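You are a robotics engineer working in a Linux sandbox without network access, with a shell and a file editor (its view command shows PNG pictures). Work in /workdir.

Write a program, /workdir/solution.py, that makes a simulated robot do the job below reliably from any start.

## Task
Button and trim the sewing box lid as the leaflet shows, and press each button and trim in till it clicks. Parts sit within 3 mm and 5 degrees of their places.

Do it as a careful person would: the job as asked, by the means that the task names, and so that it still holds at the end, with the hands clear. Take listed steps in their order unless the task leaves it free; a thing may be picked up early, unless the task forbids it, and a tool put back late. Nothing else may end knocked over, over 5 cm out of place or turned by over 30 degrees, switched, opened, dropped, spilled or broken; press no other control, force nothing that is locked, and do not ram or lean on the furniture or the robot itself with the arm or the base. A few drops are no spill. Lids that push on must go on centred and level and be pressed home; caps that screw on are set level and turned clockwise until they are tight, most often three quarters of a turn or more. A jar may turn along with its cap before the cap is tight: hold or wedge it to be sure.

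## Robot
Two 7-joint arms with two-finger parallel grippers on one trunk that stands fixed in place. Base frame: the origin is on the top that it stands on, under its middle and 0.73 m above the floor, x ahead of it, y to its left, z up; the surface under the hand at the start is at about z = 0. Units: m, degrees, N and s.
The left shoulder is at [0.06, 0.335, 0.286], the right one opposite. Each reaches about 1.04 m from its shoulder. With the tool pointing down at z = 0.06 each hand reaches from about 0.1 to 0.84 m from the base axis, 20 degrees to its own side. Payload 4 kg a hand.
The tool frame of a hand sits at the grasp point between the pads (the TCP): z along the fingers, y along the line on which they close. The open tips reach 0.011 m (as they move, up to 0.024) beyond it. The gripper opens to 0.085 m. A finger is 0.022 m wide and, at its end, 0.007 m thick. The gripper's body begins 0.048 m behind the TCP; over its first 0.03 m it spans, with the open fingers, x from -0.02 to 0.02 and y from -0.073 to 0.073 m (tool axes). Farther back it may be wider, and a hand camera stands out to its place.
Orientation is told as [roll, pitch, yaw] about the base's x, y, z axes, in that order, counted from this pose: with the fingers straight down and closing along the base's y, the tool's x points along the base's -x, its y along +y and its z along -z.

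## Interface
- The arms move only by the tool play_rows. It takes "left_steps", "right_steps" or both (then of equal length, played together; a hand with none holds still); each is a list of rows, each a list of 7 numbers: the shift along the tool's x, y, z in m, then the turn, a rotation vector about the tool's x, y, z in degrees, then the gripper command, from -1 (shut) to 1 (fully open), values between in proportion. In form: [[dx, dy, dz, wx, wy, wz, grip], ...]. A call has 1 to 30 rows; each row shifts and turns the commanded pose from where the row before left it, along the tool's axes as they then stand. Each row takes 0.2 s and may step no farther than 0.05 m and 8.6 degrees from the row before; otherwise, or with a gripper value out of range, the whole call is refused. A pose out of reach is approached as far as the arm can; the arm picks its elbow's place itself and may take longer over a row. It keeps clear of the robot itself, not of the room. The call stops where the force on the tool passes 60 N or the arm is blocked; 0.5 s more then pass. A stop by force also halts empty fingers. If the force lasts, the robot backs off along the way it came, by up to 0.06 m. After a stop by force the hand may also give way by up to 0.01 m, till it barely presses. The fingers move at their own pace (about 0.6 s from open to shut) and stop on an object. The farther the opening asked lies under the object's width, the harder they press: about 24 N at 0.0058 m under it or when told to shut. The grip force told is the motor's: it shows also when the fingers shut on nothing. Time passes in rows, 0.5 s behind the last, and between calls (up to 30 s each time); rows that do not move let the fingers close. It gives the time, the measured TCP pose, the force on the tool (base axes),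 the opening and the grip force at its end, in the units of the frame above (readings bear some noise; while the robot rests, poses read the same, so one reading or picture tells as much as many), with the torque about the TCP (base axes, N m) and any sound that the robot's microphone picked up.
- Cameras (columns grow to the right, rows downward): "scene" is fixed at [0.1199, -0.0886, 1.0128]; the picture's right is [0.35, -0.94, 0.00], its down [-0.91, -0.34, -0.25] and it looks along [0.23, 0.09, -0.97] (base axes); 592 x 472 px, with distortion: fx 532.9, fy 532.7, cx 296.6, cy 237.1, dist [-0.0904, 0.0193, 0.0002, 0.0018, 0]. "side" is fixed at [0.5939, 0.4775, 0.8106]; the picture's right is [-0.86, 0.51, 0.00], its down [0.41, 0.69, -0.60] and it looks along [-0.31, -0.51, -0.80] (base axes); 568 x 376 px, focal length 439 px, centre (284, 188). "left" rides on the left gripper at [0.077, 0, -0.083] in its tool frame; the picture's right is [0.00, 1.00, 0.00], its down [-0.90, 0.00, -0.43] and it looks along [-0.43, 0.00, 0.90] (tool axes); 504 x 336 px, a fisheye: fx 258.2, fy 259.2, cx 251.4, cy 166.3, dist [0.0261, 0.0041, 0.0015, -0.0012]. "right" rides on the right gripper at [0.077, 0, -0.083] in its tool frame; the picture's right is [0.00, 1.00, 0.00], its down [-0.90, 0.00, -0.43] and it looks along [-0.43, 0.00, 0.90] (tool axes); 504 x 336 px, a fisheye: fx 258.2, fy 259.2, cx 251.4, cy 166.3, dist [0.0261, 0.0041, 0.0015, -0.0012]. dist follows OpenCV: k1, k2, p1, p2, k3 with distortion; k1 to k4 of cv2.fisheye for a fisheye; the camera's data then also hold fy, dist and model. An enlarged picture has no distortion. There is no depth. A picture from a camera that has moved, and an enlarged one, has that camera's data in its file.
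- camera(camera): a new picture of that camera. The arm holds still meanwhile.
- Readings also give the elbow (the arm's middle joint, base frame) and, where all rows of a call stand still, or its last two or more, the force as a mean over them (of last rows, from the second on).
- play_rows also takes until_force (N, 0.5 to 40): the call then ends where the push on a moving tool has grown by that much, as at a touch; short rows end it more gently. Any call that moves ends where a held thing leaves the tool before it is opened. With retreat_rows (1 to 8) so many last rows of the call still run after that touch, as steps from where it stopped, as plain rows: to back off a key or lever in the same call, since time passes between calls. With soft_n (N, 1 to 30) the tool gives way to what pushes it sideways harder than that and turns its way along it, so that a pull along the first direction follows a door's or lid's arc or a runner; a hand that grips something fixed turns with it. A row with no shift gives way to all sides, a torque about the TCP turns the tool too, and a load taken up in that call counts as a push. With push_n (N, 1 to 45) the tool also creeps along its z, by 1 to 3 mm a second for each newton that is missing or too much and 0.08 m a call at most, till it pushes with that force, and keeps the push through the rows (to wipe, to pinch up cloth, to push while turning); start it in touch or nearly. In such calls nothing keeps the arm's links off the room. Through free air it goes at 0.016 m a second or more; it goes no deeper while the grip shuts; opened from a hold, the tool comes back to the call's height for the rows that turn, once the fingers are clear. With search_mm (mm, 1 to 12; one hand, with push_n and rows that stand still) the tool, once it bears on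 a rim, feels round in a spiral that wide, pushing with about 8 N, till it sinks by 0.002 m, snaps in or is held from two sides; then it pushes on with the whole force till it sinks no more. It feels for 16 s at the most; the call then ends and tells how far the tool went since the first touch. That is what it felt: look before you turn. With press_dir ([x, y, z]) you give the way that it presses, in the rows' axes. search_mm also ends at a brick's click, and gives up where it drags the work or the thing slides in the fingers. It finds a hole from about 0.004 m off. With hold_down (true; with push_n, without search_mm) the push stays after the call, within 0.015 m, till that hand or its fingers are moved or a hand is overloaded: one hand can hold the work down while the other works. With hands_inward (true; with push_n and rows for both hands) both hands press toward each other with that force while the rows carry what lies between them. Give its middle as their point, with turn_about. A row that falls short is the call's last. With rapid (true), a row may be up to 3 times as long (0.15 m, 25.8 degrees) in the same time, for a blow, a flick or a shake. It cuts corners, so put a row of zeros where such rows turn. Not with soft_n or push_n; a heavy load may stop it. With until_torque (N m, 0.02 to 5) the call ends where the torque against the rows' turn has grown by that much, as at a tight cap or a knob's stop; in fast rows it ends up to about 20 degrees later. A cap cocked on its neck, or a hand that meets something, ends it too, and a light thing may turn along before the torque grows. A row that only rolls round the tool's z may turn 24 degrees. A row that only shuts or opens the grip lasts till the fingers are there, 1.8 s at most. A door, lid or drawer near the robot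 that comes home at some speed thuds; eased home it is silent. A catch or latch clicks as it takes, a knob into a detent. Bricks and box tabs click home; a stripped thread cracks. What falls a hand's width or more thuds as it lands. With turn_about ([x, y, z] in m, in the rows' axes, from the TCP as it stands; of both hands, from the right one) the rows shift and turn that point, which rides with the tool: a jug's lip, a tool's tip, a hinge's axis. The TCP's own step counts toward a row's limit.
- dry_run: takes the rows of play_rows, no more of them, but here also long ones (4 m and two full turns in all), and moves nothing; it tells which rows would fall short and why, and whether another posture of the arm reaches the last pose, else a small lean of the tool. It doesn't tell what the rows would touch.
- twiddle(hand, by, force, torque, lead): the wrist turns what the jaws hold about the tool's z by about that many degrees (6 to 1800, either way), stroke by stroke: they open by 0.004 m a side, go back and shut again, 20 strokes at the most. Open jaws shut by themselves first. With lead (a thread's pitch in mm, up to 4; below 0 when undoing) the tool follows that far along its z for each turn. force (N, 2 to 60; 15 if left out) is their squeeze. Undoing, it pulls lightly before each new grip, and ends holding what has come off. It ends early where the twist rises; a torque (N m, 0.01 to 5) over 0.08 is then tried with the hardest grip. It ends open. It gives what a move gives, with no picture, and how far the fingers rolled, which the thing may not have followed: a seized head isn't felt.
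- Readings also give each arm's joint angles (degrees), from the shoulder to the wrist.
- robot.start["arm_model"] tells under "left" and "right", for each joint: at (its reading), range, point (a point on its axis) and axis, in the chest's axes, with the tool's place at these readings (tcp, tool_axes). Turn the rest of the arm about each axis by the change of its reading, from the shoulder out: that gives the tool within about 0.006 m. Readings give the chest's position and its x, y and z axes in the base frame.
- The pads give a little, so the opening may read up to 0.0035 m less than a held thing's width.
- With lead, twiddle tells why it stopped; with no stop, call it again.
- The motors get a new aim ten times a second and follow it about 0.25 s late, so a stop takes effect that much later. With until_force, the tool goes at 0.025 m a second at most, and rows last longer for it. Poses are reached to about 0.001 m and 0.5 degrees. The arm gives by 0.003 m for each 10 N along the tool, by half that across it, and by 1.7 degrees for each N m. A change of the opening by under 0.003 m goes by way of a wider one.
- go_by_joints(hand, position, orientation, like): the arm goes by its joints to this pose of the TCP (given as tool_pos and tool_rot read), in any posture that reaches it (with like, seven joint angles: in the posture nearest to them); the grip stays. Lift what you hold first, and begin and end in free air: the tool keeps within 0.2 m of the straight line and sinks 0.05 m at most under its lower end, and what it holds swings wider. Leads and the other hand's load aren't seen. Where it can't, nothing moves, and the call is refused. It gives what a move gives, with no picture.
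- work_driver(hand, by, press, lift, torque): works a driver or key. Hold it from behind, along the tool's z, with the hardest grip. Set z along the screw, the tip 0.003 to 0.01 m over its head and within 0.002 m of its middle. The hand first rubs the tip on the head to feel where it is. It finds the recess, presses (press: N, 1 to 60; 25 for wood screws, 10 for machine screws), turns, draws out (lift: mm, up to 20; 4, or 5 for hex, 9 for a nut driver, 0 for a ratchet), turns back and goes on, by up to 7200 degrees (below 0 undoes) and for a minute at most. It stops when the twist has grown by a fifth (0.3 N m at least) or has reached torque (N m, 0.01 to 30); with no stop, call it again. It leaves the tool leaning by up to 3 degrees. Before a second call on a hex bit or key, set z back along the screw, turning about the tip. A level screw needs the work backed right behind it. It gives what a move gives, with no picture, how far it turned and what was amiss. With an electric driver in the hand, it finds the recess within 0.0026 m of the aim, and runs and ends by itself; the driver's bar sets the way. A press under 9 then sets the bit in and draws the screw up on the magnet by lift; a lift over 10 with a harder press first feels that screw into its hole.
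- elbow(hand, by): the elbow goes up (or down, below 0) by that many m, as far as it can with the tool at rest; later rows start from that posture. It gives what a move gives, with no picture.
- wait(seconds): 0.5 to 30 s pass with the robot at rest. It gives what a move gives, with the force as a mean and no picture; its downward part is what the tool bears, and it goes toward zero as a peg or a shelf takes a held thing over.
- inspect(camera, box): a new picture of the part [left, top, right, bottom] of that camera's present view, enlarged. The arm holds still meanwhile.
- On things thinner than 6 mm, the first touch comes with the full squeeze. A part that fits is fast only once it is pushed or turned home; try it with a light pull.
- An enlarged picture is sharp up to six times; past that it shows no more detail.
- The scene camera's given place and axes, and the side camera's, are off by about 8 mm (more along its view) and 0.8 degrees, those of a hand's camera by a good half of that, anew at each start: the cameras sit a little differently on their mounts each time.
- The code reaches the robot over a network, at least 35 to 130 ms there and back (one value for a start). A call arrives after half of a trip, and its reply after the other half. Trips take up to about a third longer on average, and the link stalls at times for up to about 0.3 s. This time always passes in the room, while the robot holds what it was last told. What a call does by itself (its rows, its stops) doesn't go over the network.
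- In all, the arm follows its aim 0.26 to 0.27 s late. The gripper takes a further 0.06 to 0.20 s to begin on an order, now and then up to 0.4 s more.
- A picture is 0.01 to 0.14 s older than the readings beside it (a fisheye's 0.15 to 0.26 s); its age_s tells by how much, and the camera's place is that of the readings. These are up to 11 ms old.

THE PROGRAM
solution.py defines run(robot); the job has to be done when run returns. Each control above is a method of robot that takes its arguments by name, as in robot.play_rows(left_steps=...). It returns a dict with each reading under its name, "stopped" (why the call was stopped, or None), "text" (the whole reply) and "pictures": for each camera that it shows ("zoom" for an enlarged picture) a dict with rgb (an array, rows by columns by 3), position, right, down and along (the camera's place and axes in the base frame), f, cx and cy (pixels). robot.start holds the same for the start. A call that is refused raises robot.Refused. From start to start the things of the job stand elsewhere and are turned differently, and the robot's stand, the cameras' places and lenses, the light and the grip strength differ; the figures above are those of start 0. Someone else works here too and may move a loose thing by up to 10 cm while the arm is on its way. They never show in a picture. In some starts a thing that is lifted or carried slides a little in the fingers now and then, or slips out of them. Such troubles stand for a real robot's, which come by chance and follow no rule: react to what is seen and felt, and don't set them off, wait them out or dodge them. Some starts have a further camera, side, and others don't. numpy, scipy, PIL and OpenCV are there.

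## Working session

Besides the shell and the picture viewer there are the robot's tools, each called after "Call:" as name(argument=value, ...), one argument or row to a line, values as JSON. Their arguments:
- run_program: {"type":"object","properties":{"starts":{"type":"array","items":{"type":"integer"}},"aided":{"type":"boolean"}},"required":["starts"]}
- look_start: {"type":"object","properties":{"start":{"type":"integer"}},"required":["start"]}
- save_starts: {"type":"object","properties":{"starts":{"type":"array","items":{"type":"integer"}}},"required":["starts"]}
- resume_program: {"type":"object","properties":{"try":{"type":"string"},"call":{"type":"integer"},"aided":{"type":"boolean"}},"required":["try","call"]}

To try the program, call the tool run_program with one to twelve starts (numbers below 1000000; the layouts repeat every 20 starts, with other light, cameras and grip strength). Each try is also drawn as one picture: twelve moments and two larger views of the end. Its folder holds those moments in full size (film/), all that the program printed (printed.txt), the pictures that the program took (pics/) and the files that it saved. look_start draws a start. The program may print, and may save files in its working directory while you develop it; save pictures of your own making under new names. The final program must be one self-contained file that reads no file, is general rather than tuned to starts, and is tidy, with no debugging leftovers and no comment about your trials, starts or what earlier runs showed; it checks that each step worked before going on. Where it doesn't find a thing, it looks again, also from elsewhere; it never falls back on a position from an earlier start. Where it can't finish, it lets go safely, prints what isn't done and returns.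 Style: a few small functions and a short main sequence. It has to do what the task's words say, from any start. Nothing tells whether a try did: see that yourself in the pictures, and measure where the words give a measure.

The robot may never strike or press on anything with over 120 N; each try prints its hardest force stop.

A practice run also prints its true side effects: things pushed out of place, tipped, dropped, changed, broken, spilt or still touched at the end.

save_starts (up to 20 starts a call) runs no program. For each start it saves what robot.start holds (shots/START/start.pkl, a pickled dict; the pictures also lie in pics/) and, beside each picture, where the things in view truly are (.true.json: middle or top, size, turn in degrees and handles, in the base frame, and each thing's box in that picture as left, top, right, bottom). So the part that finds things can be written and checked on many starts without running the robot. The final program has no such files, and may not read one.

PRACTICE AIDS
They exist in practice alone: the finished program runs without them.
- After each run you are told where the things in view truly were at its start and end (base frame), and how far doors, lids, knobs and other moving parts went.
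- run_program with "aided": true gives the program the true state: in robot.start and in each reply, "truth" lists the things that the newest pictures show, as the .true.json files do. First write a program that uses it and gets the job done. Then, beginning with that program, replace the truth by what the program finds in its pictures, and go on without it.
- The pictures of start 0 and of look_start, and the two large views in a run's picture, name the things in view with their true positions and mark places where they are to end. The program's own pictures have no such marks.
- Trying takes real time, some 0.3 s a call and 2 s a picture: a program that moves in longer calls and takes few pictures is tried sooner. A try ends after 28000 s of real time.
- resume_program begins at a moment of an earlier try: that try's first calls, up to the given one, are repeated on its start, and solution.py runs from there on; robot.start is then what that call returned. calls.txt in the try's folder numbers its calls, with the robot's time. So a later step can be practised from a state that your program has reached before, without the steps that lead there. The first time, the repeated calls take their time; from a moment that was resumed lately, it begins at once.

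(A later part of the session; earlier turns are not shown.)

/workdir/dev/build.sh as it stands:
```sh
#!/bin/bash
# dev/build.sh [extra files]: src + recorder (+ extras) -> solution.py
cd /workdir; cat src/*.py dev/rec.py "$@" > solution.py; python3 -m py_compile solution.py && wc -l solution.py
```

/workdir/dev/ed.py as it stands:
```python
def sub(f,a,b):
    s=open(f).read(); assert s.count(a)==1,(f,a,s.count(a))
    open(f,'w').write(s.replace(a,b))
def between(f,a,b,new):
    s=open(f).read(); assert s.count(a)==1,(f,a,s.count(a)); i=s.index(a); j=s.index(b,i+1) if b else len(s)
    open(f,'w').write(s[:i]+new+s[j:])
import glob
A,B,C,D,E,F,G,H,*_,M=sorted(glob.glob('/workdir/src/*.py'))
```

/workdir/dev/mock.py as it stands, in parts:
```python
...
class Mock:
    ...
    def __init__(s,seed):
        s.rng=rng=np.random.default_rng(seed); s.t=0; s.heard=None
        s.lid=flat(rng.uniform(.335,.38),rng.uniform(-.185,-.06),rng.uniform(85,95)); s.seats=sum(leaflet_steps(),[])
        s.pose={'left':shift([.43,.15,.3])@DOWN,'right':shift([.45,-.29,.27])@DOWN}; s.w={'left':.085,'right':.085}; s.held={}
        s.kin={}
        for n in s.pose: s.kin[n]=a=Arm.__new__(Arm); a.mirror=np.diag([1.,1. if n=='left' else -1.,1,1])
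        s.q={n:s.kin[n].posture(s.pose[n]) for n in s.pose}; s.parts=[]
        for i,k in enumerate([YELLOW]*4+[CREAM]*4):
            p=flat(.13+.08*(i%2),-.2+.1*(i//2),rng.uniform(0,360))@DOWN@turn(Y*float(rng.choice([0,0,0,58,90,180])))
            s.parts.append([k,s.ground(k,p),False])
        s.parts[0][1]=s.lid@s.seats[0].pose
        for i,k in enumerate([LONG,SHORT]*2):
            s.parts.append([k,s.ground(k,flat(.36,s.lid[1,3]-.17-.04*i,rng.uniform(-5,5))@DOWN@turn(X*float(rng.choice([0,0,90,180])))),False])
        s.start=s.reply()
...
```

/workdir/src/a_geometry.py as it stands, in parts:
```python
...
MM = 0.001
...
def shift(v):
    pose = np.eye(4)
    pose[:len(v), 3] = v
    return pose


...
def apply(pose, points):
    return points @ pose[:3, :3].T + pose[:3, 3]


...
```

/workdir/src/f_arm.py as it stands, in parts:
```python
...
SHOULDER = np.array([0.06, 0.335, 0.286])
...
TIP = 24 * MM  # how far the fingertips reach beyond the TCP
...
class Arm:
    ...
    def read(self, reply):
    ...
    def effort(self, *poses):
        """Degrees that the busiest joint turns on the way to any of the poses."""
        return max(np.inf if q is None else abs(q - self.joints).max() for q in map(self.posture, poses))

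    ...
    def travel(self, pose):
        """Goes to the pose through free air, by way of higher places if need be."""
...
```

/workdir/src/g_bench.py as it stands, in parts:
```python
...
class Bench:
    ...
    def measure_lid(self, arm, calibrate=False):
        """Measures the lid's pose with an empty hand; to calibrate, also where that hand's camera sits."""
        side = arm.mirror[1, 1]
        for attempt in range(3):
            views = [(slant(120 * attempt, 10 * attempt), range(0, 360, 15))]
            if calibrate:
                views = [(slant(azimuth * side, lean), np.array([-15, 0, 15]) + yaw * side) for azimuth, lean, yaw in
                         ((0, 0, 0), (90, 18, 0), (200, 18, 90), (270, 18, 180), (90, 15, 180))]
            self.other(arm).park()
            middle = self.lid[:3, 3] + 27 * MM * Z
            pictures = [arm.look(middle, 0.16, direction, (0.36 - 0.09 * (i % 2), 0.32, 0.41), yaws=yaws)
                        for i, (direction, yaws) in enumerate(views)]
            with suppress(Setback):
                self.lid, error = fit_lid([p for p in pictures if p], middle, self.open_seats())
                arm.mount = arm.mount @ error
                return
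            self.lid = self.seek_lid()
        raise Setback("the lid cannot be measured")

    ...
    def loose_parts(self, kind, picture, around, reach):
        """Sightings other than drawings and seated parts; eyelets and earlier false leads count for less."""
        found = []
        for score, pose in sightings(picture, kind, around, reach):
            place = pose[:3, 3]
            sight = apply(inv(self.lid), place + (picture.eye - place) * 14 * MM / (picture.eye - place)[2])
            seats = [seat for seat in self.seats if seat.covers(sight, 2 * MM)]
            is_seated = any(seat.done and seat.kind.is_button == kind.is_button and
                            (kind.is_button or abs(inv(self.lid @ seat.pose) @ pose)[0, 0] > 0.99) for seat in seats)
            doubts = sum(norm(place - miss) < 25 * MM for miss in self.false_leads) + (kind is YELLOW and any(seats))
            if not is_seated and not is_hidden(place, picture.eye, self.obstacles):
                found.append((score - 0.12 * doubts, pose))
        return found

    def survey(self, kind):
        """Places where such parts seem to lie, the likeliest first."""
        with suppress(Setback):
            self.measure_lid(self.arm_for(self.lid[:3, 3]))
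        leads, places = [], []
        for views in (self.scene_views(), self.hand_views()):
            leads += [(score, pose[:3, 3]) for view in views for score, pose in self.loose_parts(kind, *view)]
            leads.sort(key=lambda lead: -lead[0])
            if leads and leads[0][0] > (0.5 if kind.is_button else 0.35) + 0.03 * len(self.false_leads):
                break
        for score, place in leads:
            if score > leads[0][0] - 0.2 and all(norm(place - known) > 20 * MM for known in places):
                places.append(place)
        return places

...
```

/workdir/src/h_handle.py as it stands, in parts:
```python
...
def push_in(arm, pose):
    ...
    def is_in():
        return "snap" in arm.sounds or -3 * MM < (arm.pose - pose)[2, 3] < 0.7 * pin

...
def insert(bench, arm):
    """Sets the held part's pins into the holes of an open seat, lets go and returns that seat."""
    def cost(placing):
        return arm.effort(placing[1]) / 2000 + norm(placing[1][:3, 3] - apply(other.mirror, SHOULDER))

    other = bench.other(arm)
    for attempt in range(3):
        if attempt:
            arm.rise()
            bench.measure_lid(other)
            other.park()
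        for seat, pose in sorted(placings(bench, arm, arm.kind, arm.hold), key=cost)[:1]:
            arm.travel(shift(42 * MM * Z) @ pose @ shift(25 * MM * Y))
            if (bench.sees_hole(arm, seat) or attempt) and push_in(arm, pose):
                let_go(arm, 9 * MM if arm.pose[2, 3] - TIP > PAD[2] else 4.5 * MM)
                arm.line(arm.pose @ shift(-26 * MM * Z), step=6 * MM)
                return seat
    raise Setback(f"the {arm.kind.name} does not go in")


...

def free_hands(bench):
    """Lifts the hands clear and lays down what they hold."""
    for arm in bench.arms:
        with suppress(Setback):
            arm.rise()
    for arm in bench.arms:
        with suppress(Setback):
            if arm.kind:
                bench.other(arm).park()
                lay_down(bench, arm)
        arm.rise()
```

```bash
cd /workdir && sed -i "s#shift(\[.43,.15,.3\])@DOWN#shift([.43,.15,.3])@turn(Z*40.)@DOWN#; s#shift(\[.45,-.29,.27\])@DOWN#shift([.45,-.29,.27])@turn(-Z*40.)@DOWN#" dev/mock.py && OMP_NUM_THREADS=1 python3 dev/mock.py 1 2 3
```

```text
1 12 seated 431 calls 12 s | All buttons and trims are pressed home. 
2 3 seated 983 calls 13 s | oking again: there is no yellow button at that place. Looking again: there is no yellow button at that place. Looking again: there is no yellow button at that place. Looking again: there is no yellow button at that place. Stopped: no further yellow button could be fitted. Not done: yellow button, cream button, cream button, cream button, cream button, long trim, long trim, short trim, short trim. 
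3 12 seated 381 calls 12 s | All buttons and trims are pressed home. 
```

```bash
cd /workdir && python3 - <<'E'
exec(open('dev/ed.py').read())
sub(M,'''                places = []
                free_hands(bench)
''','''                free_hands(bench)
                places = [apply(arm.pose, TIP * Z) for arm in bench.arms if not arm.is_parked][:1]
''')
sub(H,'''return "snap" in arm.sounds or -3 * MM < (arm.pose - pose)[2, 3] < 0.7 * pin''','''return -3 * MM < (arm.pose - pose)[2, 3] < pin * (1 if "snap" in arm.sounds else 0.7)''')
between(H,'    def cost(placing):','    for attempt in range(3):','''    def cost(placing):
        seat, pose = placing
        return tried.count(seat) + arm.effort(pose) / 2000 + norm(pose[:3, 3] - apply(other.mirror, SHOULDER))

    other, tried = bench.other(arm), []
''')
sub(H,'''            arm.travel(shift(42 * MM''','''            tried.append(seat)
            arm.travel(shift(42 * MM''')
sub(G,"sum(norm(place - miss) < 25 * MM for","sum(norm((place - miss)[:2]) < 25 * MM for")
sub('dev/mock.py',"s.parts[0][1]=s.lid@s.seats[0].pose","s.parts[0][1]=s.lid@s.seats[0].pose if seed%2 else s.parts[0][1]")
E
dev/build.sh && OMP_NUM_THREADS=1 python3 dev/mock.py 2 4 5 6
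```

```text
1334 solution.py
2 12 seated 535 calls 16 s | yellow button has not clicked home. All buttons and trims are pressed home. 
4 12 seated 442 calls 11 s | All buttons and trims are pressed home. 
5 12 seated 375 calls 10 s | All buttons and trims are pressed home. 
6 12 seated 473 calls 13 s | All buttons and trims are pressed home. 
```

```bash
cd /workdir && dev/build.sh
```

```text
1334 solution.py
```

Call:
run_program(
  starts=[43,45,49,50,52,59,48,53,55],
  aided=true,
)

```text
start 43: the program ran to its end; ended at 1350 s after 730 calls; force stops 0; side effects: none; picture: runs/014_start43/film.png
truly, at the start (base frame, m): tufted sewing box lid middle [0.348, -0.174, 0.019], turned -86.0 degrees; cream covered button middle [0.123, -0.169, 0.014], turned -119.0 degrees; yellow covered button middle [0.204, -0.122, 0.014], turned 47.0 degrees; cream covered button middle [0.303, 0.105, 0.014], turned 154.0 degrees; cream covered button middle [0.551, 0.043, 0.014], turned 78.0 degrees; yellow covered button middle [0.453, 0.098, 0.014], turned -106.0 degrees; cream covered button middle [0.178, -0.019, 0.014], turned 88.0 degrees; yellow covered button middle [0.481, -0.066, 0.014], turned 63.0 degrees; yellow covered button middle [0.502, 0.045, 0.014], turned 16.0 degrees; long nailhead trim middle [0.366, -0.345, 0.017], turned 0.0 degrees; long nailhead trim middle [0.366, -0.425, 0.017], turned 0.0 degrees; short nailhead trim middle [0.366, -0.385, 0.017], turned -90.0 degrees; short nailhead trim middle [0.436, -0.471, 0.014], turned 91.0 degrees; tufted lid leaflet middle [0.614, -0.218, 0.133], turned -90.0 degrees; trim rest middle [0.366, -0.405, 0.008], turned -90.0 degrees; blue remnant middle [0.31, -0.61,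 0.013], its own corners [[0.208, -0.528, 0.005], [0.234, -0.69, 0.001], [0.364, -0.7, 0.001], [0.371, -0.531, 0.001]], 38% lying open
truly, at the end (base frame, m): tufted sewing box lid middle [0.348, -0.174, 0.019], turned -86.0 degrees; cream covered button middle [0.385, -0.101, 0.028], turned -117.0 degrees; yellow covered button middle [0.351, -0.209, 0.028], turned 33.0 degrees; cream covered button middle [0.311, -0.247, 0.028], turned 159.0 degrees; cream covered button middle [0.395, -0.241, 0.028], turned 96.0 degrees; yellow covered button middle [0.306, -0.177, 0.028], turned -101.0 degrees; cream covered button middle [0.302, -0.107, 0.028], turned 4.0 degrees; yellow covered button middle [0.346, -0.139, 0.028], turned 69.0 degrees; yellow covered button middle [0.39, -0.171, 0.028], turned 107.0 degrees; long nailhead trim middle [0.265, -0.18, 0.027], turned -86.0 degrees; long nailhead trim middle [0.431, -0.168, 0.027], turned 94.0 degrees; short nailhead trim middle [0.356, -0.292, 0.027], turned -86.0 degrees; short nailhead trim middle [0.34, -0.056, 0.027], turned 94.0 degrees; brass toe cup middle [0.331, 0.579, 0.009], turned -90.0 degrees; blue remnant middle [0.31, -0.61, 0.013], its own corners [[0.208, -0.528, 0.005], [0.234, -0.69, 0.001], [0.364, -0.7, 0.001], [0.371, -0.531, 0.001]], 38% lying open; brass toe cup middle [0.331, 0.636, 0.009], turned -90.0 degrees
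Looking again: the yellow button slipped out of the fingers.
Looking again: what lies there is no loose yellow button.
Looking again: the fingers did not get the yellow button.
Looking again: the cream button slipped out of the fingers.
Looking again: the long trim slipped out of the fingers.
All buttons and trims are pressed home.

start 45: the program ran to its end; ended at 1088 s after 612 calls; force stops 0; side effects: none; picture: runs/014_start45/film.png
truly, at the start (base frame, m): tufted sewing box lid middle [0.356, -0.175, 0.019], turned -90.0 degrees; cream covered button middle [0.478, -0.016, 0.014], turned 103.0 degrees; yellow covered button middle [0.433, -0.022, 0.011], turned 174.0 degrees; cream covered button middle [0.194, -0.051, 0.014], turned 65.0 degrees; cream covered button middle [0.385, -0.008, 0.019], turned 141.0 degrees; yellow covered button middle [0.204, -0.161, 0.014], turned 0.0 degrees; cream covered button middle [0.506, 0.052, 0.014], turned -30.0 degrees; yellow covered button middle [0.109, -0.05, 0.014], turned 45.0 degrees; yellow covered button middle [0.182, -0.202, 0.014], turned 119.0 degrees; long nailhead trim middle [0.36, -0.345, 0.017], turned 0.0 degrees; long nailhead trim middle [0.36, -0.425, 0.017], turned 0.0 degrees; short nailhead trim middle [0.36, -0.385, 0.017], turned -90.0 degrees; short nailhead trim middle [0.36, -0.465, 0.017], turned -90.0 degrees; tufted lid leaflet middle [0.626, -0.224, 0.133], turned -89.0 degrees; trim rest middle [0.36, -0.405, 0.008], turned -90.0 degrees; blue remnant middle [0.31, -0.61, 0.013], its own corners [[0.208, -0.528, 0.005], [0.234, -0.691, 0.001], [0.364, -0.701, 0.001], [0.371, -0.531, 0.001]], 38% lying open
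truly, at the end (base frame, m): tufted sewing box lid middle [0.356, -0.176, 0.019], turned -90.0 degrees; cream covered button middle [0.398, -0.106, 0.028], turned 101.0 degrees; yellow covered button middle [0.398, -0.176, 0.028], turned 166.0 degrees; cream covered button middle [0.314, -0.106, 0.028], turned 58.0 degrees; cream covered button middle [0.397, -0.246, 0.028], turned 139.0 degrees; yellow covered button middle [0.314, -0.176, 0.028], turned -1.0 degrees; cream covered button middle [0.313, -0.246, 0.028], turned -31.0 degrees; yellow covered button middle [0.356, -0.211, 0.028], turned 44.0 degrees; yellow covered button middle [0.356, -0.141, 0.028], turned 118.0 degrees; long nailhead trim middle [0.439, -0.176, 0.027], turned 90.0 degrees; long nailhead trim middle [0.273, -0.175, 0.027], turned 90.0 degrees; short nailhead trim middle [0.355, -0.294, 0.027], turned -91.0 degrees; short nailhead trim middle [0.357, -0.058, 0.027], turned -90.0 degrees; brass toe cup middle [0.331, 0.579, 0.009], turned -90.0 degrees; blue remnant middle [0.31, -0.61, 0.013], its own corners [[0.208, -0.528, 0.005], [0.234, -0.691, 0.001], [0.364, -0.701, 0.001], [0.371, -0.531, 0.001]], 38% lying open; brass toe cup middle [0.331, 0.636, 0.009], turned -90.0 degrees
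Looking again: the fingers met something on their way to the yellow button.
Looking again: the fingers met something on their way to the yellow button.
All buttons and trims are pressed home.

start 49: the program ran to its end; ended at 1746 s after 1043 calls; force stops 0; side effects: none; picture: runs/014_start49/film.png
truly, at the start (base frame, m): tufted sewing box lid middle [0.356, -0.175, 0.019], turned -90.0 degrees; cream covered button middle [0.485, -0.167, 0.014], turned 113.0 degrees; yellow covered button middle [0.552, 0.078, 0.014], turned 46.0 degrees; cream covered button middle [0.386, -0.031, 0.011], turned -1.0 degrees; cream covered button middle [0.177, 0.006, 0.014], turned -126.0 degrees; yellow covered button middle [0.229, -0.085, 0.014], turned -59.0 degrees; cream covered button middle [0.484, -0.214, 0.014], turned 179.0 degrees; yellow covered button middle [0.436, 0.143, 0.014], turned 89.0 degrees; yellow covered button middle [0.501, -0.041, 0.014], turned 110.0 degrees; long nailhead trim middle [0.356, -0.346, 0.017], turned -2.0 degrees; long nailhead trim middle [0.353, -0.426, 0.017], turned -2.0 degrees; short nailhead trim middle [0.355, -0.386, 0.017], turned -92.0 degrees; short nailhead trim middle [0.286, -0.477, 0.014], turned 96.0 degrees; tufted lid leaflet middle [0.625, -0.19, 0.133], turned -90.0 degrees; red remnant middle [0.506, -0.609, 0.013], its own corners [[0.442, -0.546, 0.001], [0.416, -0.666, 0.003], [0.566, -0.694, 0.001], [0.598, -0.536, 0.009]], 39% lying open; blue remnant middle [0.31, -0.61, 0.013], its own corners [[0.208, -0.528, 0.005], [0.234, -0.691, 0.001], [0.364, -0.701, 0.001], [0.371, -0.531, 0.001]], 38% lying open
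truly, at the end (base frame, m): tufted sewing box lid middle [0.356, -0.175, 0.019], turned -90.0 degrees; cream covered button middle [0.314, -0.105, 0.028], turned 118.0 degrees; yellow covered button middle [0.356, -0.21, 0.028], turned 45.0 degrees; cream covered button middle [0.398, -0.245, 0.028], turned -77.0 degrees; cream covered button middle [0.314, -0.245, 0.028], turned -121.0 degrees; yellow covered button middle [0.356, -0.14, 0.028], turned -60.0 degrees; cream covered button middle [0.398, -0.105, 0.028], turned 180.0 degrees; yellow covered button middle [0.314, -0.175, 0.028], turned 75.0 degrees; yellow covered button middle [0.398, -0.175, 0.028], turned 105.0 degrees; long nailhead trim middle [0.273, -0.175, 0.027], turned 90.0 degrees; long nailhead trim middle [0.439, -0.175, 0.027], turned 90.0 degrees; short nailhead trim middle [0.356, -0.057, 0.027], turned -90.0 degrees; short nailhead trim middle [0.286, -0.477, 0.014], turned 96.0 degrees; brass toe cup middle [0.331, 0.579, 0.009], turned -90.0 degrees; side stretcher middle [0.331, 0.465, 0.012], turned -90.0 degrees; short footstool rail middle [0.406, 0.48, 0.01], turned -90.0 degrees
Looking again: there is no short trim at that place.
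Looking again: there is no short trim at that place.
Looking again: there is no short trim at that place.
Looking again: there is no short trim at that place.
Looking again: there is no short trim at that place.
Looking again: there is no short trim at that place.
Looking again: there is no short trim at that place.
Looking again: there is no short trim at that place.
Looking again: there is no short trim at that place.
Looking again: there is no short trim at that place.
Looking again: there is no short trim at that place.
Looking again: there is no short trim at that place.
Looking again: there is no short trim at that place.
Looking again: there is no short trim at that place.
Looking again: there is no short trim at that place.
Looking again: there is no short trim at that place.
Looking again: there is no short trim at that place.
Looking again: there is no short trim at that place.
Looking again: there is no short trim at that place.
Looking again: there is no short trim at that place.
Looking again: there is no short trim at that place.
Looking again: there is no short trim at that place.
Looking again: there is no short trim at that place.
Looking again: there is no short trim at that place.
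Looking again: there is no short trim at that place.
Stopped: no further short trim could be fitted.
Not done: short trim.

start 50: the program ran to its end; ended at 1454 s after 794 calls; force stops 0; side effects: none; picture: runs/014_start50/film.png
truly, at the start (base frame, m): tufted sewing box lid middle [0.363, -0.179, 0.019], turned -88.0 degrees; cream covered button middle [0.408, -0.031, 0.01], turned 0.0 degrees; yellow covered button middle [0.226, 0.031, 0.014], turned 145.0 degrees; cream covered button middle [0.223, -0.151, 0.014], turned 65.0 degrees; cream covered button middle [0.488, -0.055, 0.014], turned 0.0 degrees; yellow covered button middle [0.161, 0.063, 0.014], turned 175.0 degrees; cream covered button middle [0.546, 0.094, 0.014], turned -18.0 degrees; yellow covered button middle [0.158, -0.048, 0.014], turned -69.0 degrees; yellow covered button middle [0.153, -0.095, 0.014], turned 130.0 degrees; long nailhead trim middle [0.356, -0.345, 0.017], turned 0.0 degrees; long nailhead trim middle [0.356, -0.425, 0.017], turned 0.0 degrees; short nailhead trim middle [0.356, -0.385, 0.017], turned -90.0 degrees; short nailhead trim middle [0.265, -0.482, 0.013], turned 111.0 degrees; tufted lid leaflet middle [0.622, -0.202, 0.133], turned -90.0 degrees; button block middle [0.399, 0.03, 0.01], turned -89.0 degrees; red remnant middle [0.506, -0.609, 0.013], its own corners [[0.442, -0.546, 0.001], [0.416, -0.666, 0.003], [0.566, -0.694, 0.001], [0.598, -0.536, 0.009]], 39% lying open
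truly, at the end (base frame, m): tufted sewing box lid middle [0.363, -0.179, 0.019], turned -88.0 degrees; cream covered button middle [0.408, -0.031, 0.01], turned 0.0 degrees; yellow covered button middle [0.364, -0.214, 0.028], turned 153.0 degrees; cream covered button middle [0.323, -0.25, 0.028], turned 62.0 degrees; cream covered button middle [0.319, -0.11, 0.028], turned 2.0 degrees; yellow covered button middle [0.405, -0.177, 0.028], turned 151.0 degrees; cream covered button middle [0.407, -0.247, 0.028], turned -17.0 degrees; yellow covered button middle [0.362, -0.144, 0.028], turned -163.0 degrees; yellow covered button middle [0.321, -0.18, 0.028], turned 137.0 degrees; long nailhead trim middle [0.356, -0.345, 0.017], turned 0.0 degrees; long nailhead trim middle [0.356, -0.425, 0.017], turned 0.0 degrees; short nailhead trim middle [0.356, -0.385, 0.017], turned -90.0 degrees; short nailhead trim middle [0.265, -0.482, 0.013], turned 111.0 degrees; brass toe cup middle [0.331, 0.579, 0.009], turned -90.0 degrees; blue remnant middle [0.31, -0.61, 0.013], its own corners [[0.208, -0.528, 0.005], [0.234, -0.691, 0.001], [0.364, -0.701, 0.001], [0.371, -0.531, 0.001]], 38% lying open; brass toe cup middle [0.331, 0.636, 0.009], turned -90.0 degrees
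Looking again: the fingers did not get the yellow button.
Looking again: the yellow button slipped out of the fingers.
Looking again: the cream button cannot be reached.
Looking again: the cream button cannot be reached.
Looking again: the cream button cannot be reached.
Looking again: the cream button cannot be reached.
Looking again: the cream button cannot be reached.
Looking again: the cream button cannot be reached.
Looking again: the cream button cannot be reached.
Looking again: the cream button cannot be reached.
Looking again: the cream button cannot be reached.
Looking again: the cream button cannot be reached.
Looking again: the cream button cannot be reached.
Looking again: the cream button cannot be reached.
Looking again: what lies there is no loose cream button.
Looking again: the cream button cannot be reached.
Looking again: the cream button cannot be reached.
Looking again: the cream button cannot be reached.
Looking again: the cream button cannot be reached.
Looking again: the cream button cannot be reached.
Looking again: the cream button cannot be reached.
Looking again: the cream button cannot be reached.
Looking again: the cream button cannot be reached.
Looking again: the cream button cannot be reached.
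Looking again: the cream button cannot be reached.
Looking again: the cream button cannot be reached.
Looking again: the cream button cannot be reached.
Stopped: no further cream button could be fitted.
Not done: cream button, long trim, long trim, short trim, short trim.

start 52: the program ran to its end; ended at 1170 s after 658 calls; force stops 0; side effects: none; picture: runs/014_start52/film.png
truly, at the start (base frame, m): tufted sewing box lid middle [0.356, -0.175, 0.019], turned -90.0 degrees; cream covered button middle [0.099, -0.067, 0.014], turned 84.0 degrees; yellow covered button middle [0.105, 0.052, 0.014], turned 60.0 degrees; cream covered button middle [0.49, -0.062, 0.014], turned -36.0 degrees; cream covered button middle [0.207, -0.005, 0.014], turned 167.0 degrees; yellow covered button middle [0.503, 0.12, 0.014], turned -101.0 degrees; cream covered button middle [0.202, -0.057, 0.014], turned -123.0 degrees; yellow covered button middle [0.529, 0.071, 0.014], turned -25.0 degrees; yellow covered button middle [0.299, -0.031, 0.014], turned 47.0 degrees; long nailhead trim middle [0.324, -0.35, 0.017], turned 2.0 degrees; long nailhead trim middle [0.327, -0.43, 0.017], turned 2.0 degrees; short nailhead trim middle [0.333, -0.39, 0.017], turned -97.0 degrees; short nailhead trim middle [0.237, -0.486, 0.013], turned 105.0 degrees; button block middle [0.356, 0.035, 0.01], turned -90.0 degrees; blue remnant middle [0.31, -0.61, 0.013], its own corners [[0.208, -0.528, 0.005], [0.234, -0.691, 0.001], [0.364, -0.701, 0.001], [0.371, -0.531, 0.001]], 38% lying open; trim rest middle [0.326, -0.41, 0.008], turned -88.0 degrees
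truly, at the end (base frame, m): tufted sewing box lid middle [0.356, -0.175, 0.019], turned -90.0 degrees; cream covered button middle [0.398, -0.245, 0.028], turned 179.0 degrees; yellow covered button middle [0.356, -0.21, 0.028], turned -33.0 degrees; cream covered button middle [0.398, -0.105, 0.028], turned -27.0 degrees; cream covered button middle [0.314, -0.245, 0.028], turned 75.0 degrees; yellow covered button middle [0.356, -0.14, 0.028], turned -136.0 degrees; cream covered button middle [0.314, -0.105, 0.028], turned -119.0 degrees; yellow covered button middle [0.314, -0.175, 0.028], turned -16.0 degrees; yellow covered button middle [0.398, -0.175, 0.028], turned -48.0 degrees; long nailhead trim middle [0.273, -0.175, 0.027], turned 90.0 degrees; long nailhead trim middle [0.327, -0.43, 0.017], turned 2.0 degrees; short nailhead trim middle [0.333, -0.39, 0.017], turned -97.0 degrees; short nailhead trim middle [0.237, -0.486, 0.013], turned 105.0 degrees; footstool leaflet middle [0.625, 0.45, 0.133], turned -90.0 degrees; blue remnant middle [0.31, -0.61, 0.013], its own corners [[0.208, -0.528, 0.005], [0.234, -0.691, 0.001], [0.364, -0.701, 0.001], [0.371, -0.531, 0.001]], 38% lying open; trim rest middle [0.326, -0.41, 0.008], turned -88.0 degrees
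Looking again: the yellow button is not where it was.
Looking again: the yellow button slipped out of the fingers.
Looking again: there is no long trim at that place.
Looking again: there is no long trim at that place.
Looking again: there is no long trim at that place.
Looking again: there is no long trim at that place.
Looking again: there is no long trim at that place.
Looking again: there is no long trim at that place.
Stopped: it found no way there; nothing moved.
Not done: long trim, short trim, short trim.

start 59: the program ran to its end; ended at 1680 s after 979 calls; force stops 0; side effects: none; picture: runs/014_start59/film.png
truly, at the start (base frame, m): tufted sewing box lid middle [0.356, -0.175, 0.019], turned -90.0 degrees; cream covered button middle [0.47, 0.172, 0.014], turned 144.0 degrees; yellow covered button middle [0.21, -0.11, 0.014], turned -52.0 degrees; cream covered button middle [0.16, 0.034, 0.008], turned 121.0 degrees; cream covered button middle [0.435, 0.119, 0.014], turned -20.0 degrees; yellow covered button middle [0.204, -0.183, 0.014], turned 8.0 degrees; cream covered button middle [0.479, -0.166, 0.014], turned -56.0 degrees; yellow covered button middle [0.102, -0.056, 0.014], turned -152.0 degrees; yellow covered button middle [0.48, -0.025, 0.014], turned 121.0 degrees; long nailhead trim middle [0.334, -0.343, 0.017], turned 5.0 degrees; long nailhead trim middle [0.341, -0.423, 0.017], turned 5.0 degrees; short nailhead trim middle [0.337, -0.383, 0.017], turned -85.0 degrees; short nailhead trim middle [0.344, -0.463, 0.017], turned -85.0 degrees; tufted lid leaflet middle [0.617, -0.192, 0.133], turned -92.0 degrees; blue remnant middle [0.31, -0.61, 0.013], its own corners [[0.208, -0.528, 0.005],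 [0.234, -0.691, 0.001], [0.364, -0.701, 0.001], [0.371, -0.531, 0.001]], 38% lying open; trim rest middle [0.339, -0.403, 0.008], turned -85.0 degrees
truly, at the end (base frame, m): tufted sewing box lid middle [0.356, -0.175, 0.019], turned -90.0 degrees; cream covered button middle [0.314, -0.105, 0.028], turned 145.0 degrees; yellow covered button middle [0.398, -0.175, 0.028], turned -46.0 degrees; cream covered button middle [0.398, -0.245, 0.028], turned 167.0 degrees; cream covered button middle [0.314, -0.245, 0.028], turned -13.0 degrees; yellow covered button middle [0.314, -0.175, 0.028], turned 12.0 degrees; cream covered button middle [0.398, -0.105, 0.028], turned -61.0 degrees; yellow covered button middle [0.356, -0.21, 0.028], turned -60.0 degrees; yellow covered button middle [0.356, -0.14, 0.028], turned 121.0 degrees; long nailhead trim middle [0.273, -0.175, 0.027], turned 90.0 degrees; long nailhead trim middle [0.341, -0.423, 0.017], turned 5.0 degrees; short nailhead trim middle [0.337, -0.383, 0.017], turned -85.0 degrees; short nailhead trim middle [0.344, -0.463, 0.017], turned -85.0 degrees; brass toe cup middle [0.331, 0.579, 0.009], turned -90.0 degrees; blue remnant middle [0.31, -0.61, 0.013], its own corners [[0.208, -0.528, 0.005], [0.234, -0.691, 0.001], [0.364, -0.701, 0.001], [0.371, -0.531, 0.001]], 38% lying open; brass toe cup middle [0.331, 0.636, 0.009], turned -90.0 degrees
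Looking again: the yellow button is not where it was.
Looking again: there is no long trim at that place.
Looking again: there is no long trim at that place.
Looking again: there is no long trim at that place.
Looking again: there is no long trim at that place.
Looking again: there is no long trim at that place.
Looking again: what lies there is no loose long trim.
Looking again: what lies there is no loose long trim.
Looking again: there is no long trim at that place.
Looking again: there is no long trim at that place.
Looking again: what lies there is no loose long trim.
Looking again: what lies there is no loose long trim.
Looking again: there is no long trim at that place.
Looking again: there is no long trim at that place.
Looking again: there is no long trim at that place.
Looking again: there is no long trim at that place.
Looking again: what lies there is no loose long trim.
Looking again: what lies there is no loose long trim.
Looking again: there is no long trim at that place.
Looking again: there is no long trim at that place.
Looking again: there is no long trim at that place.
Looking again: there is no long trim at that place.
Looking again: what lies there is no loose long trim.
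Looking again: there is no long trim at that place.
Looking again: there is no long trim at that place.
Looking again: what lies there is no loose long trim.
Stopped: no further long trim could be fitted.
Not done: long trim, short trim, short trim.

start 48: the program ran to its end; ended at 952 s after 529 calls; force stops 0; side effects: none; picture: runs/014_start48/film.png
truly, at the start (base frame, m): tufted sewing box lid middle [0.356, -0.125, 0.019], turned -90.0 degrees; cream covered button middle [0.229, 0.067, 0.014], turned 139.0 degrees; yellow covered button middle [0.485, 0.184, 0.014], turned 75.0 degrees; cream covered button middle [0.222, -0.083, 0.014], turned -128.0 degrees; cream covered button middle [0.312, 0.029, 0.014], turned -174.0 degrees; yellow covered button middle [0.153, 0.04, 0.014], turned -40.0 degrees; cream covered button middle [0.346, 0.183, 0.014], turned -73.0 degrees; yellow covered button middle [0.49, -0.008, 0.014], turned 126.0 degrees; yellow covered button middle [0.435, 0.2, 0.014], turned 166.0 degrees; long nailhead trim middle [0.49, -0.17, 0.01], turned 97.0 degrees; long nailhead trim middle [0.358, -0.378, 0.017], turned -1.0 degrees; short nailhead trim middle [0.359, -0.338, 0.017], turned -91.0 degrees; short nailhead trim middle [0.358, -0.418, 0.017], turned -91.0 degrees; tufted lid leaflet middle [0.625, -0.14, 0.133], turned -90.0 degrees; trim rest middle [0.359, -0.358, 0.008], turned -91.0 degrees; button block middle [0.367, 0.096, 0.01], turned -88.0 degrees
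truly, at the end (base frame, m): tufted sewing box lid middle [0.356, -0.125, 0.019], turned -90.0 degrees; cream covered button middle [0.315, -0.195, 0.028], turned 136.0 degrees; yellow covered button middle [0.356, -0.16, 0.028], turned 54.0 degrees; cream covered button middle [0.398, -0.055, 0.028], turned -34.0 degrees; cream covered button middle [0.399, -0.195, 0.028], turned -169.0 degrees; yellow covered button middle [0.356, -0.09, 0.028], turned -45.0 degrees; cream covered button middle [0.314, -0.055, 0.028], turned 75.0 degrees; yellow covered button middle [0.398, -0.125, 0.028], turned 119.0 degrees; yellow covered button middle [0.314, -0.125, 0.028], turned 165.0 degrees; long nailhead trim middle [0.273, -0.125, 0.027], turned 90.0 degrees; long nailhead trim middle [0.439, -0.125, 0.027], turned 90.0 degrees; short nailhead trim middle [0.357, -0.243, 0.027], turned -90.0 degrees; short nailhead trim middle [0.356, -0.007, 0.027], turned -90.0 degrees; blue remnant middle [0.31, -0.56, 0.013], its own corners [[0.208, -0.478, 0.005], [0.234, -0.64, 0.001], [0.364, -0.65, 0.001], [0.371, -0.481, 0.001]], 38% lying open; side stretcher middle [0.331, 0.515, 0.012], turned -90.0 degrees; brass toe cup middle [0.331, 0.629, 0.009], turned -90.0 degrees
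All buttons and trims are pressed home.

start 53: the program ran to its end; ended at 1037 s after 574 calls; force stops 0; side effects: none; picture: runs/014_start53/film.png
truly, at the start (base frame, m): tufted sewing box lid middle [0.355, -0.075, 0.019], turned -89.0 degrees; cream covered button middle [0.483, -0.154, 0.014], turned 42.0 degrees; yellow covered button middle [0.124, 0.059, 0.014], turned -73.0 degrees; cream covered button middle [0.138, 0.005, 0.014], turned -150.0 degrees; cream covered button middle [0.491, -0.011, 0.014], turned -103.0 degrees; yellow covered button middle [0.215, -0.059, 0.014], turned -155.0 degrees; cream covered button middle [0.441, 0.223, 0.014], turned -45.0 degrees; yellow covered button middle [0.185, 0.147, 0.014], turned -124.0 degrees; yellow covered button middle [0.386, 0.261, 0.013], turned 29.0 degrees; long nailhead trim middle [0.379, -0.249, 0.017], turned 1.0 degrees; long nailhead trim middle [0.38, -0.329, 0.017], turned 1.0 degrees; short nailhead trim middle [0.38, -0.289, 0.017], turned -89.0 degrees; short nailhead trim middle [0.381, -0.369, 0.017], turned -89.0 degrees; button block middle [0.356, 0.135, 0.01], turned -90.0 degrees; trim rest middle [0.38, -0.309, 0.008], turned -89.0 degrees; tufted lid leaflet middle [0.627, -0.094, 0.133], turned -89.0 degrees
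truly, at the end (base frame, m): tufted sewing box lid middle [0.355, -0.075, 0.019], turned -89.0 degrees; cream covered button middle [0.312, -0.005, 0.028], turned 47.0 degrees; yellow covered button middle [0.313, -0.075, 0.028], turned -70.0 degrees; cream covered button middle [0.314, -0.145, 0.028], turned -150.0 degrees; cream covered button middle [0.396, -0.004, 0.028], turned -106.0 degrees; yellow covered button middle [0.397, -0.074, 0.028], turned -150.0 degrees; cream covered button middle [0.398, -0.144, 0.028], turned -45.0 degrees; yellow covered button middle [0.354, -0.04, 0.028], turned -125.0 degrees; yellow covered button middle [0.355, -0.11, 0.028], turned -28.0 degrees; long nailhead trim middle [0.438, -0.074, 0.027], turned 91.0 degrees; long nailhead trim middle [0.272, -0.076, 0.027], turned 91.0 degrees; short nailhead trim middle [0.356, -0.193, 0.027], turned -89.0 degrees; short nailhead trim middle [0.354, 0.043, 0.027], turned -89.0 degrees; blue remnant middle [0.31, -0.51, 0.013], its own corners [[0.208, -0.428, 0.005], [0.234, -0.591, 0.001], [0.364, -0.601, 0.001], [0.371, -0.431, 0.001]], 38% lying open; side stretcher middle [0.331, 0.565, 0.012], turned -90.0 degrees; short footstool rail middle [0.406, 0.58, 0.01], turned -90.0 degrees
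Looking again: the long trim slipped out of the fingers.
All buttons and trims are pressed home.

start 55: the program ran to its end; ended at 1120 s after 620 calls; force stops 0; side effects: none; picture: runs/014_start55/film.png
truly, at the start (base frame, m): tufted sewing box lid middle [0.356, -0.075, 0.019], turned -90.0 degrees; cream covered button middle [0.433, 0.25, 0.014], turned 43.0 degrees; yellow covered button middle [0.488, -0.053, 0.014], turned 56.0 degrees; cream covered button middle [0.496, -0.103, 0.014], turned -75.0 degrees; cream covered button middle [0.127, -0.028, 0.014], turned -3.0 degrees; yellow covered button middle [0.62, 0.118, 0.014], turned -162.0 degrees; cream covered button middle [0.507, 0.181, 0.014], turned 46.0 degrees; yellow covered button middle [0.128, 0.108, 0.014], turned 157.0 degrees; yellow covered button middle [0.485, 0.01, 0.014], turned -24.0 degrees; long nailhead trim middle [0.374, -0.252, 0.017], turned 0.0 degrees; long nailhead trim middle [0.374, -0.332, 0.017], turned 0.0 degrees; short nailhead trim middle [0.374, -0.292, 0.017], turned -90.0 degrees; short nailhead trim middle [0.374, -0.372, 0.017], turned -90.0 degrees; red remnant middle [0.506, -0.509, 0.013], its own corners [[0.442, -0.446, 0.001], [0.417, -0.566, 0.003], [0.566, -0.594, 0.001], [0.598, -0.435, 0.009]], 39% lying open; button block middle [0.356, 0.135, 0.01], turned -90.0 degrees; tufted lid leaflet middle [0.631, -0.138, 0.133], turned -90.0 degrees
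truly, at the end (base frame, m): tufted sewing box lid middle [0.356, -0.075, 0.019], turned -90.0 degrees; cream covered button middle [0.398, -0.145, 0.028], turned 46.0 degrees; yellow covered button middle [0.356, -0.04, 0.028], turned 61.0 degrees; cream covered button middle [0.314, -0.005, 0.028], turned -74.0 degrees; cream covered button middle [0.398, -0.005, 0.028], turned 1.0 degrees; yellow covered button middle [0.356, -0.11, 0.028], turned 104.0 degrees; cream covered button middle [0.314, -0.145, 0.028], turned 42.0 degrees; yellow covered button middle [0.398, -0.075, 0.028], turned 63.0 degrees; yellow covered button middle [0.314, -0.075, 0.028], turned -29.0 degrees; long nailhead trim middle [0.273, -0.075, 0.027], turned 90.0 degrees; long nailhead trim middle [0.439, -0.075, 0.027], turned 90.0 degrees; short nailhead trim middle [0.356, 0.043, 0.027], turned -90.0 degrees; short nailhead trim middle [0.357, -0.193, 0.027], turned -90.0 degrees; blue remnant middle [0.31, -0.51, 0.013], its own corners [[0.208, -0.428, 0.005], [0.234, -0.59, 0.001], [0.364, -0.6, 0.001], [0.371, -0.431, 0.001]], 38% lying open; side stretcher middle [0.331, 0.565, 0.012], turned -90.0 degrees; short footstool rail middle [0.406, 0.58, 0.01], turned -90.0 degrees
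Looking again: there is no cream button at that place.
Looking again: what lies there is no loose cream button.
Looking again: there is no cream button at that place.
All buttons and trims are pressed home.
```

```bash
cd /workdir && wc -l src/*.py
```

```text
  130 src/a_geometry.py
   68 src/b_parts.py
  105 src/c_picture.py
   62 src/d_lid.py
  142 src/e_find.py
  210 src/f_arm.py
  202 src/g_bench.py
  286 src/h_handle.py
   51 src/m_main.py
 1256 total
```

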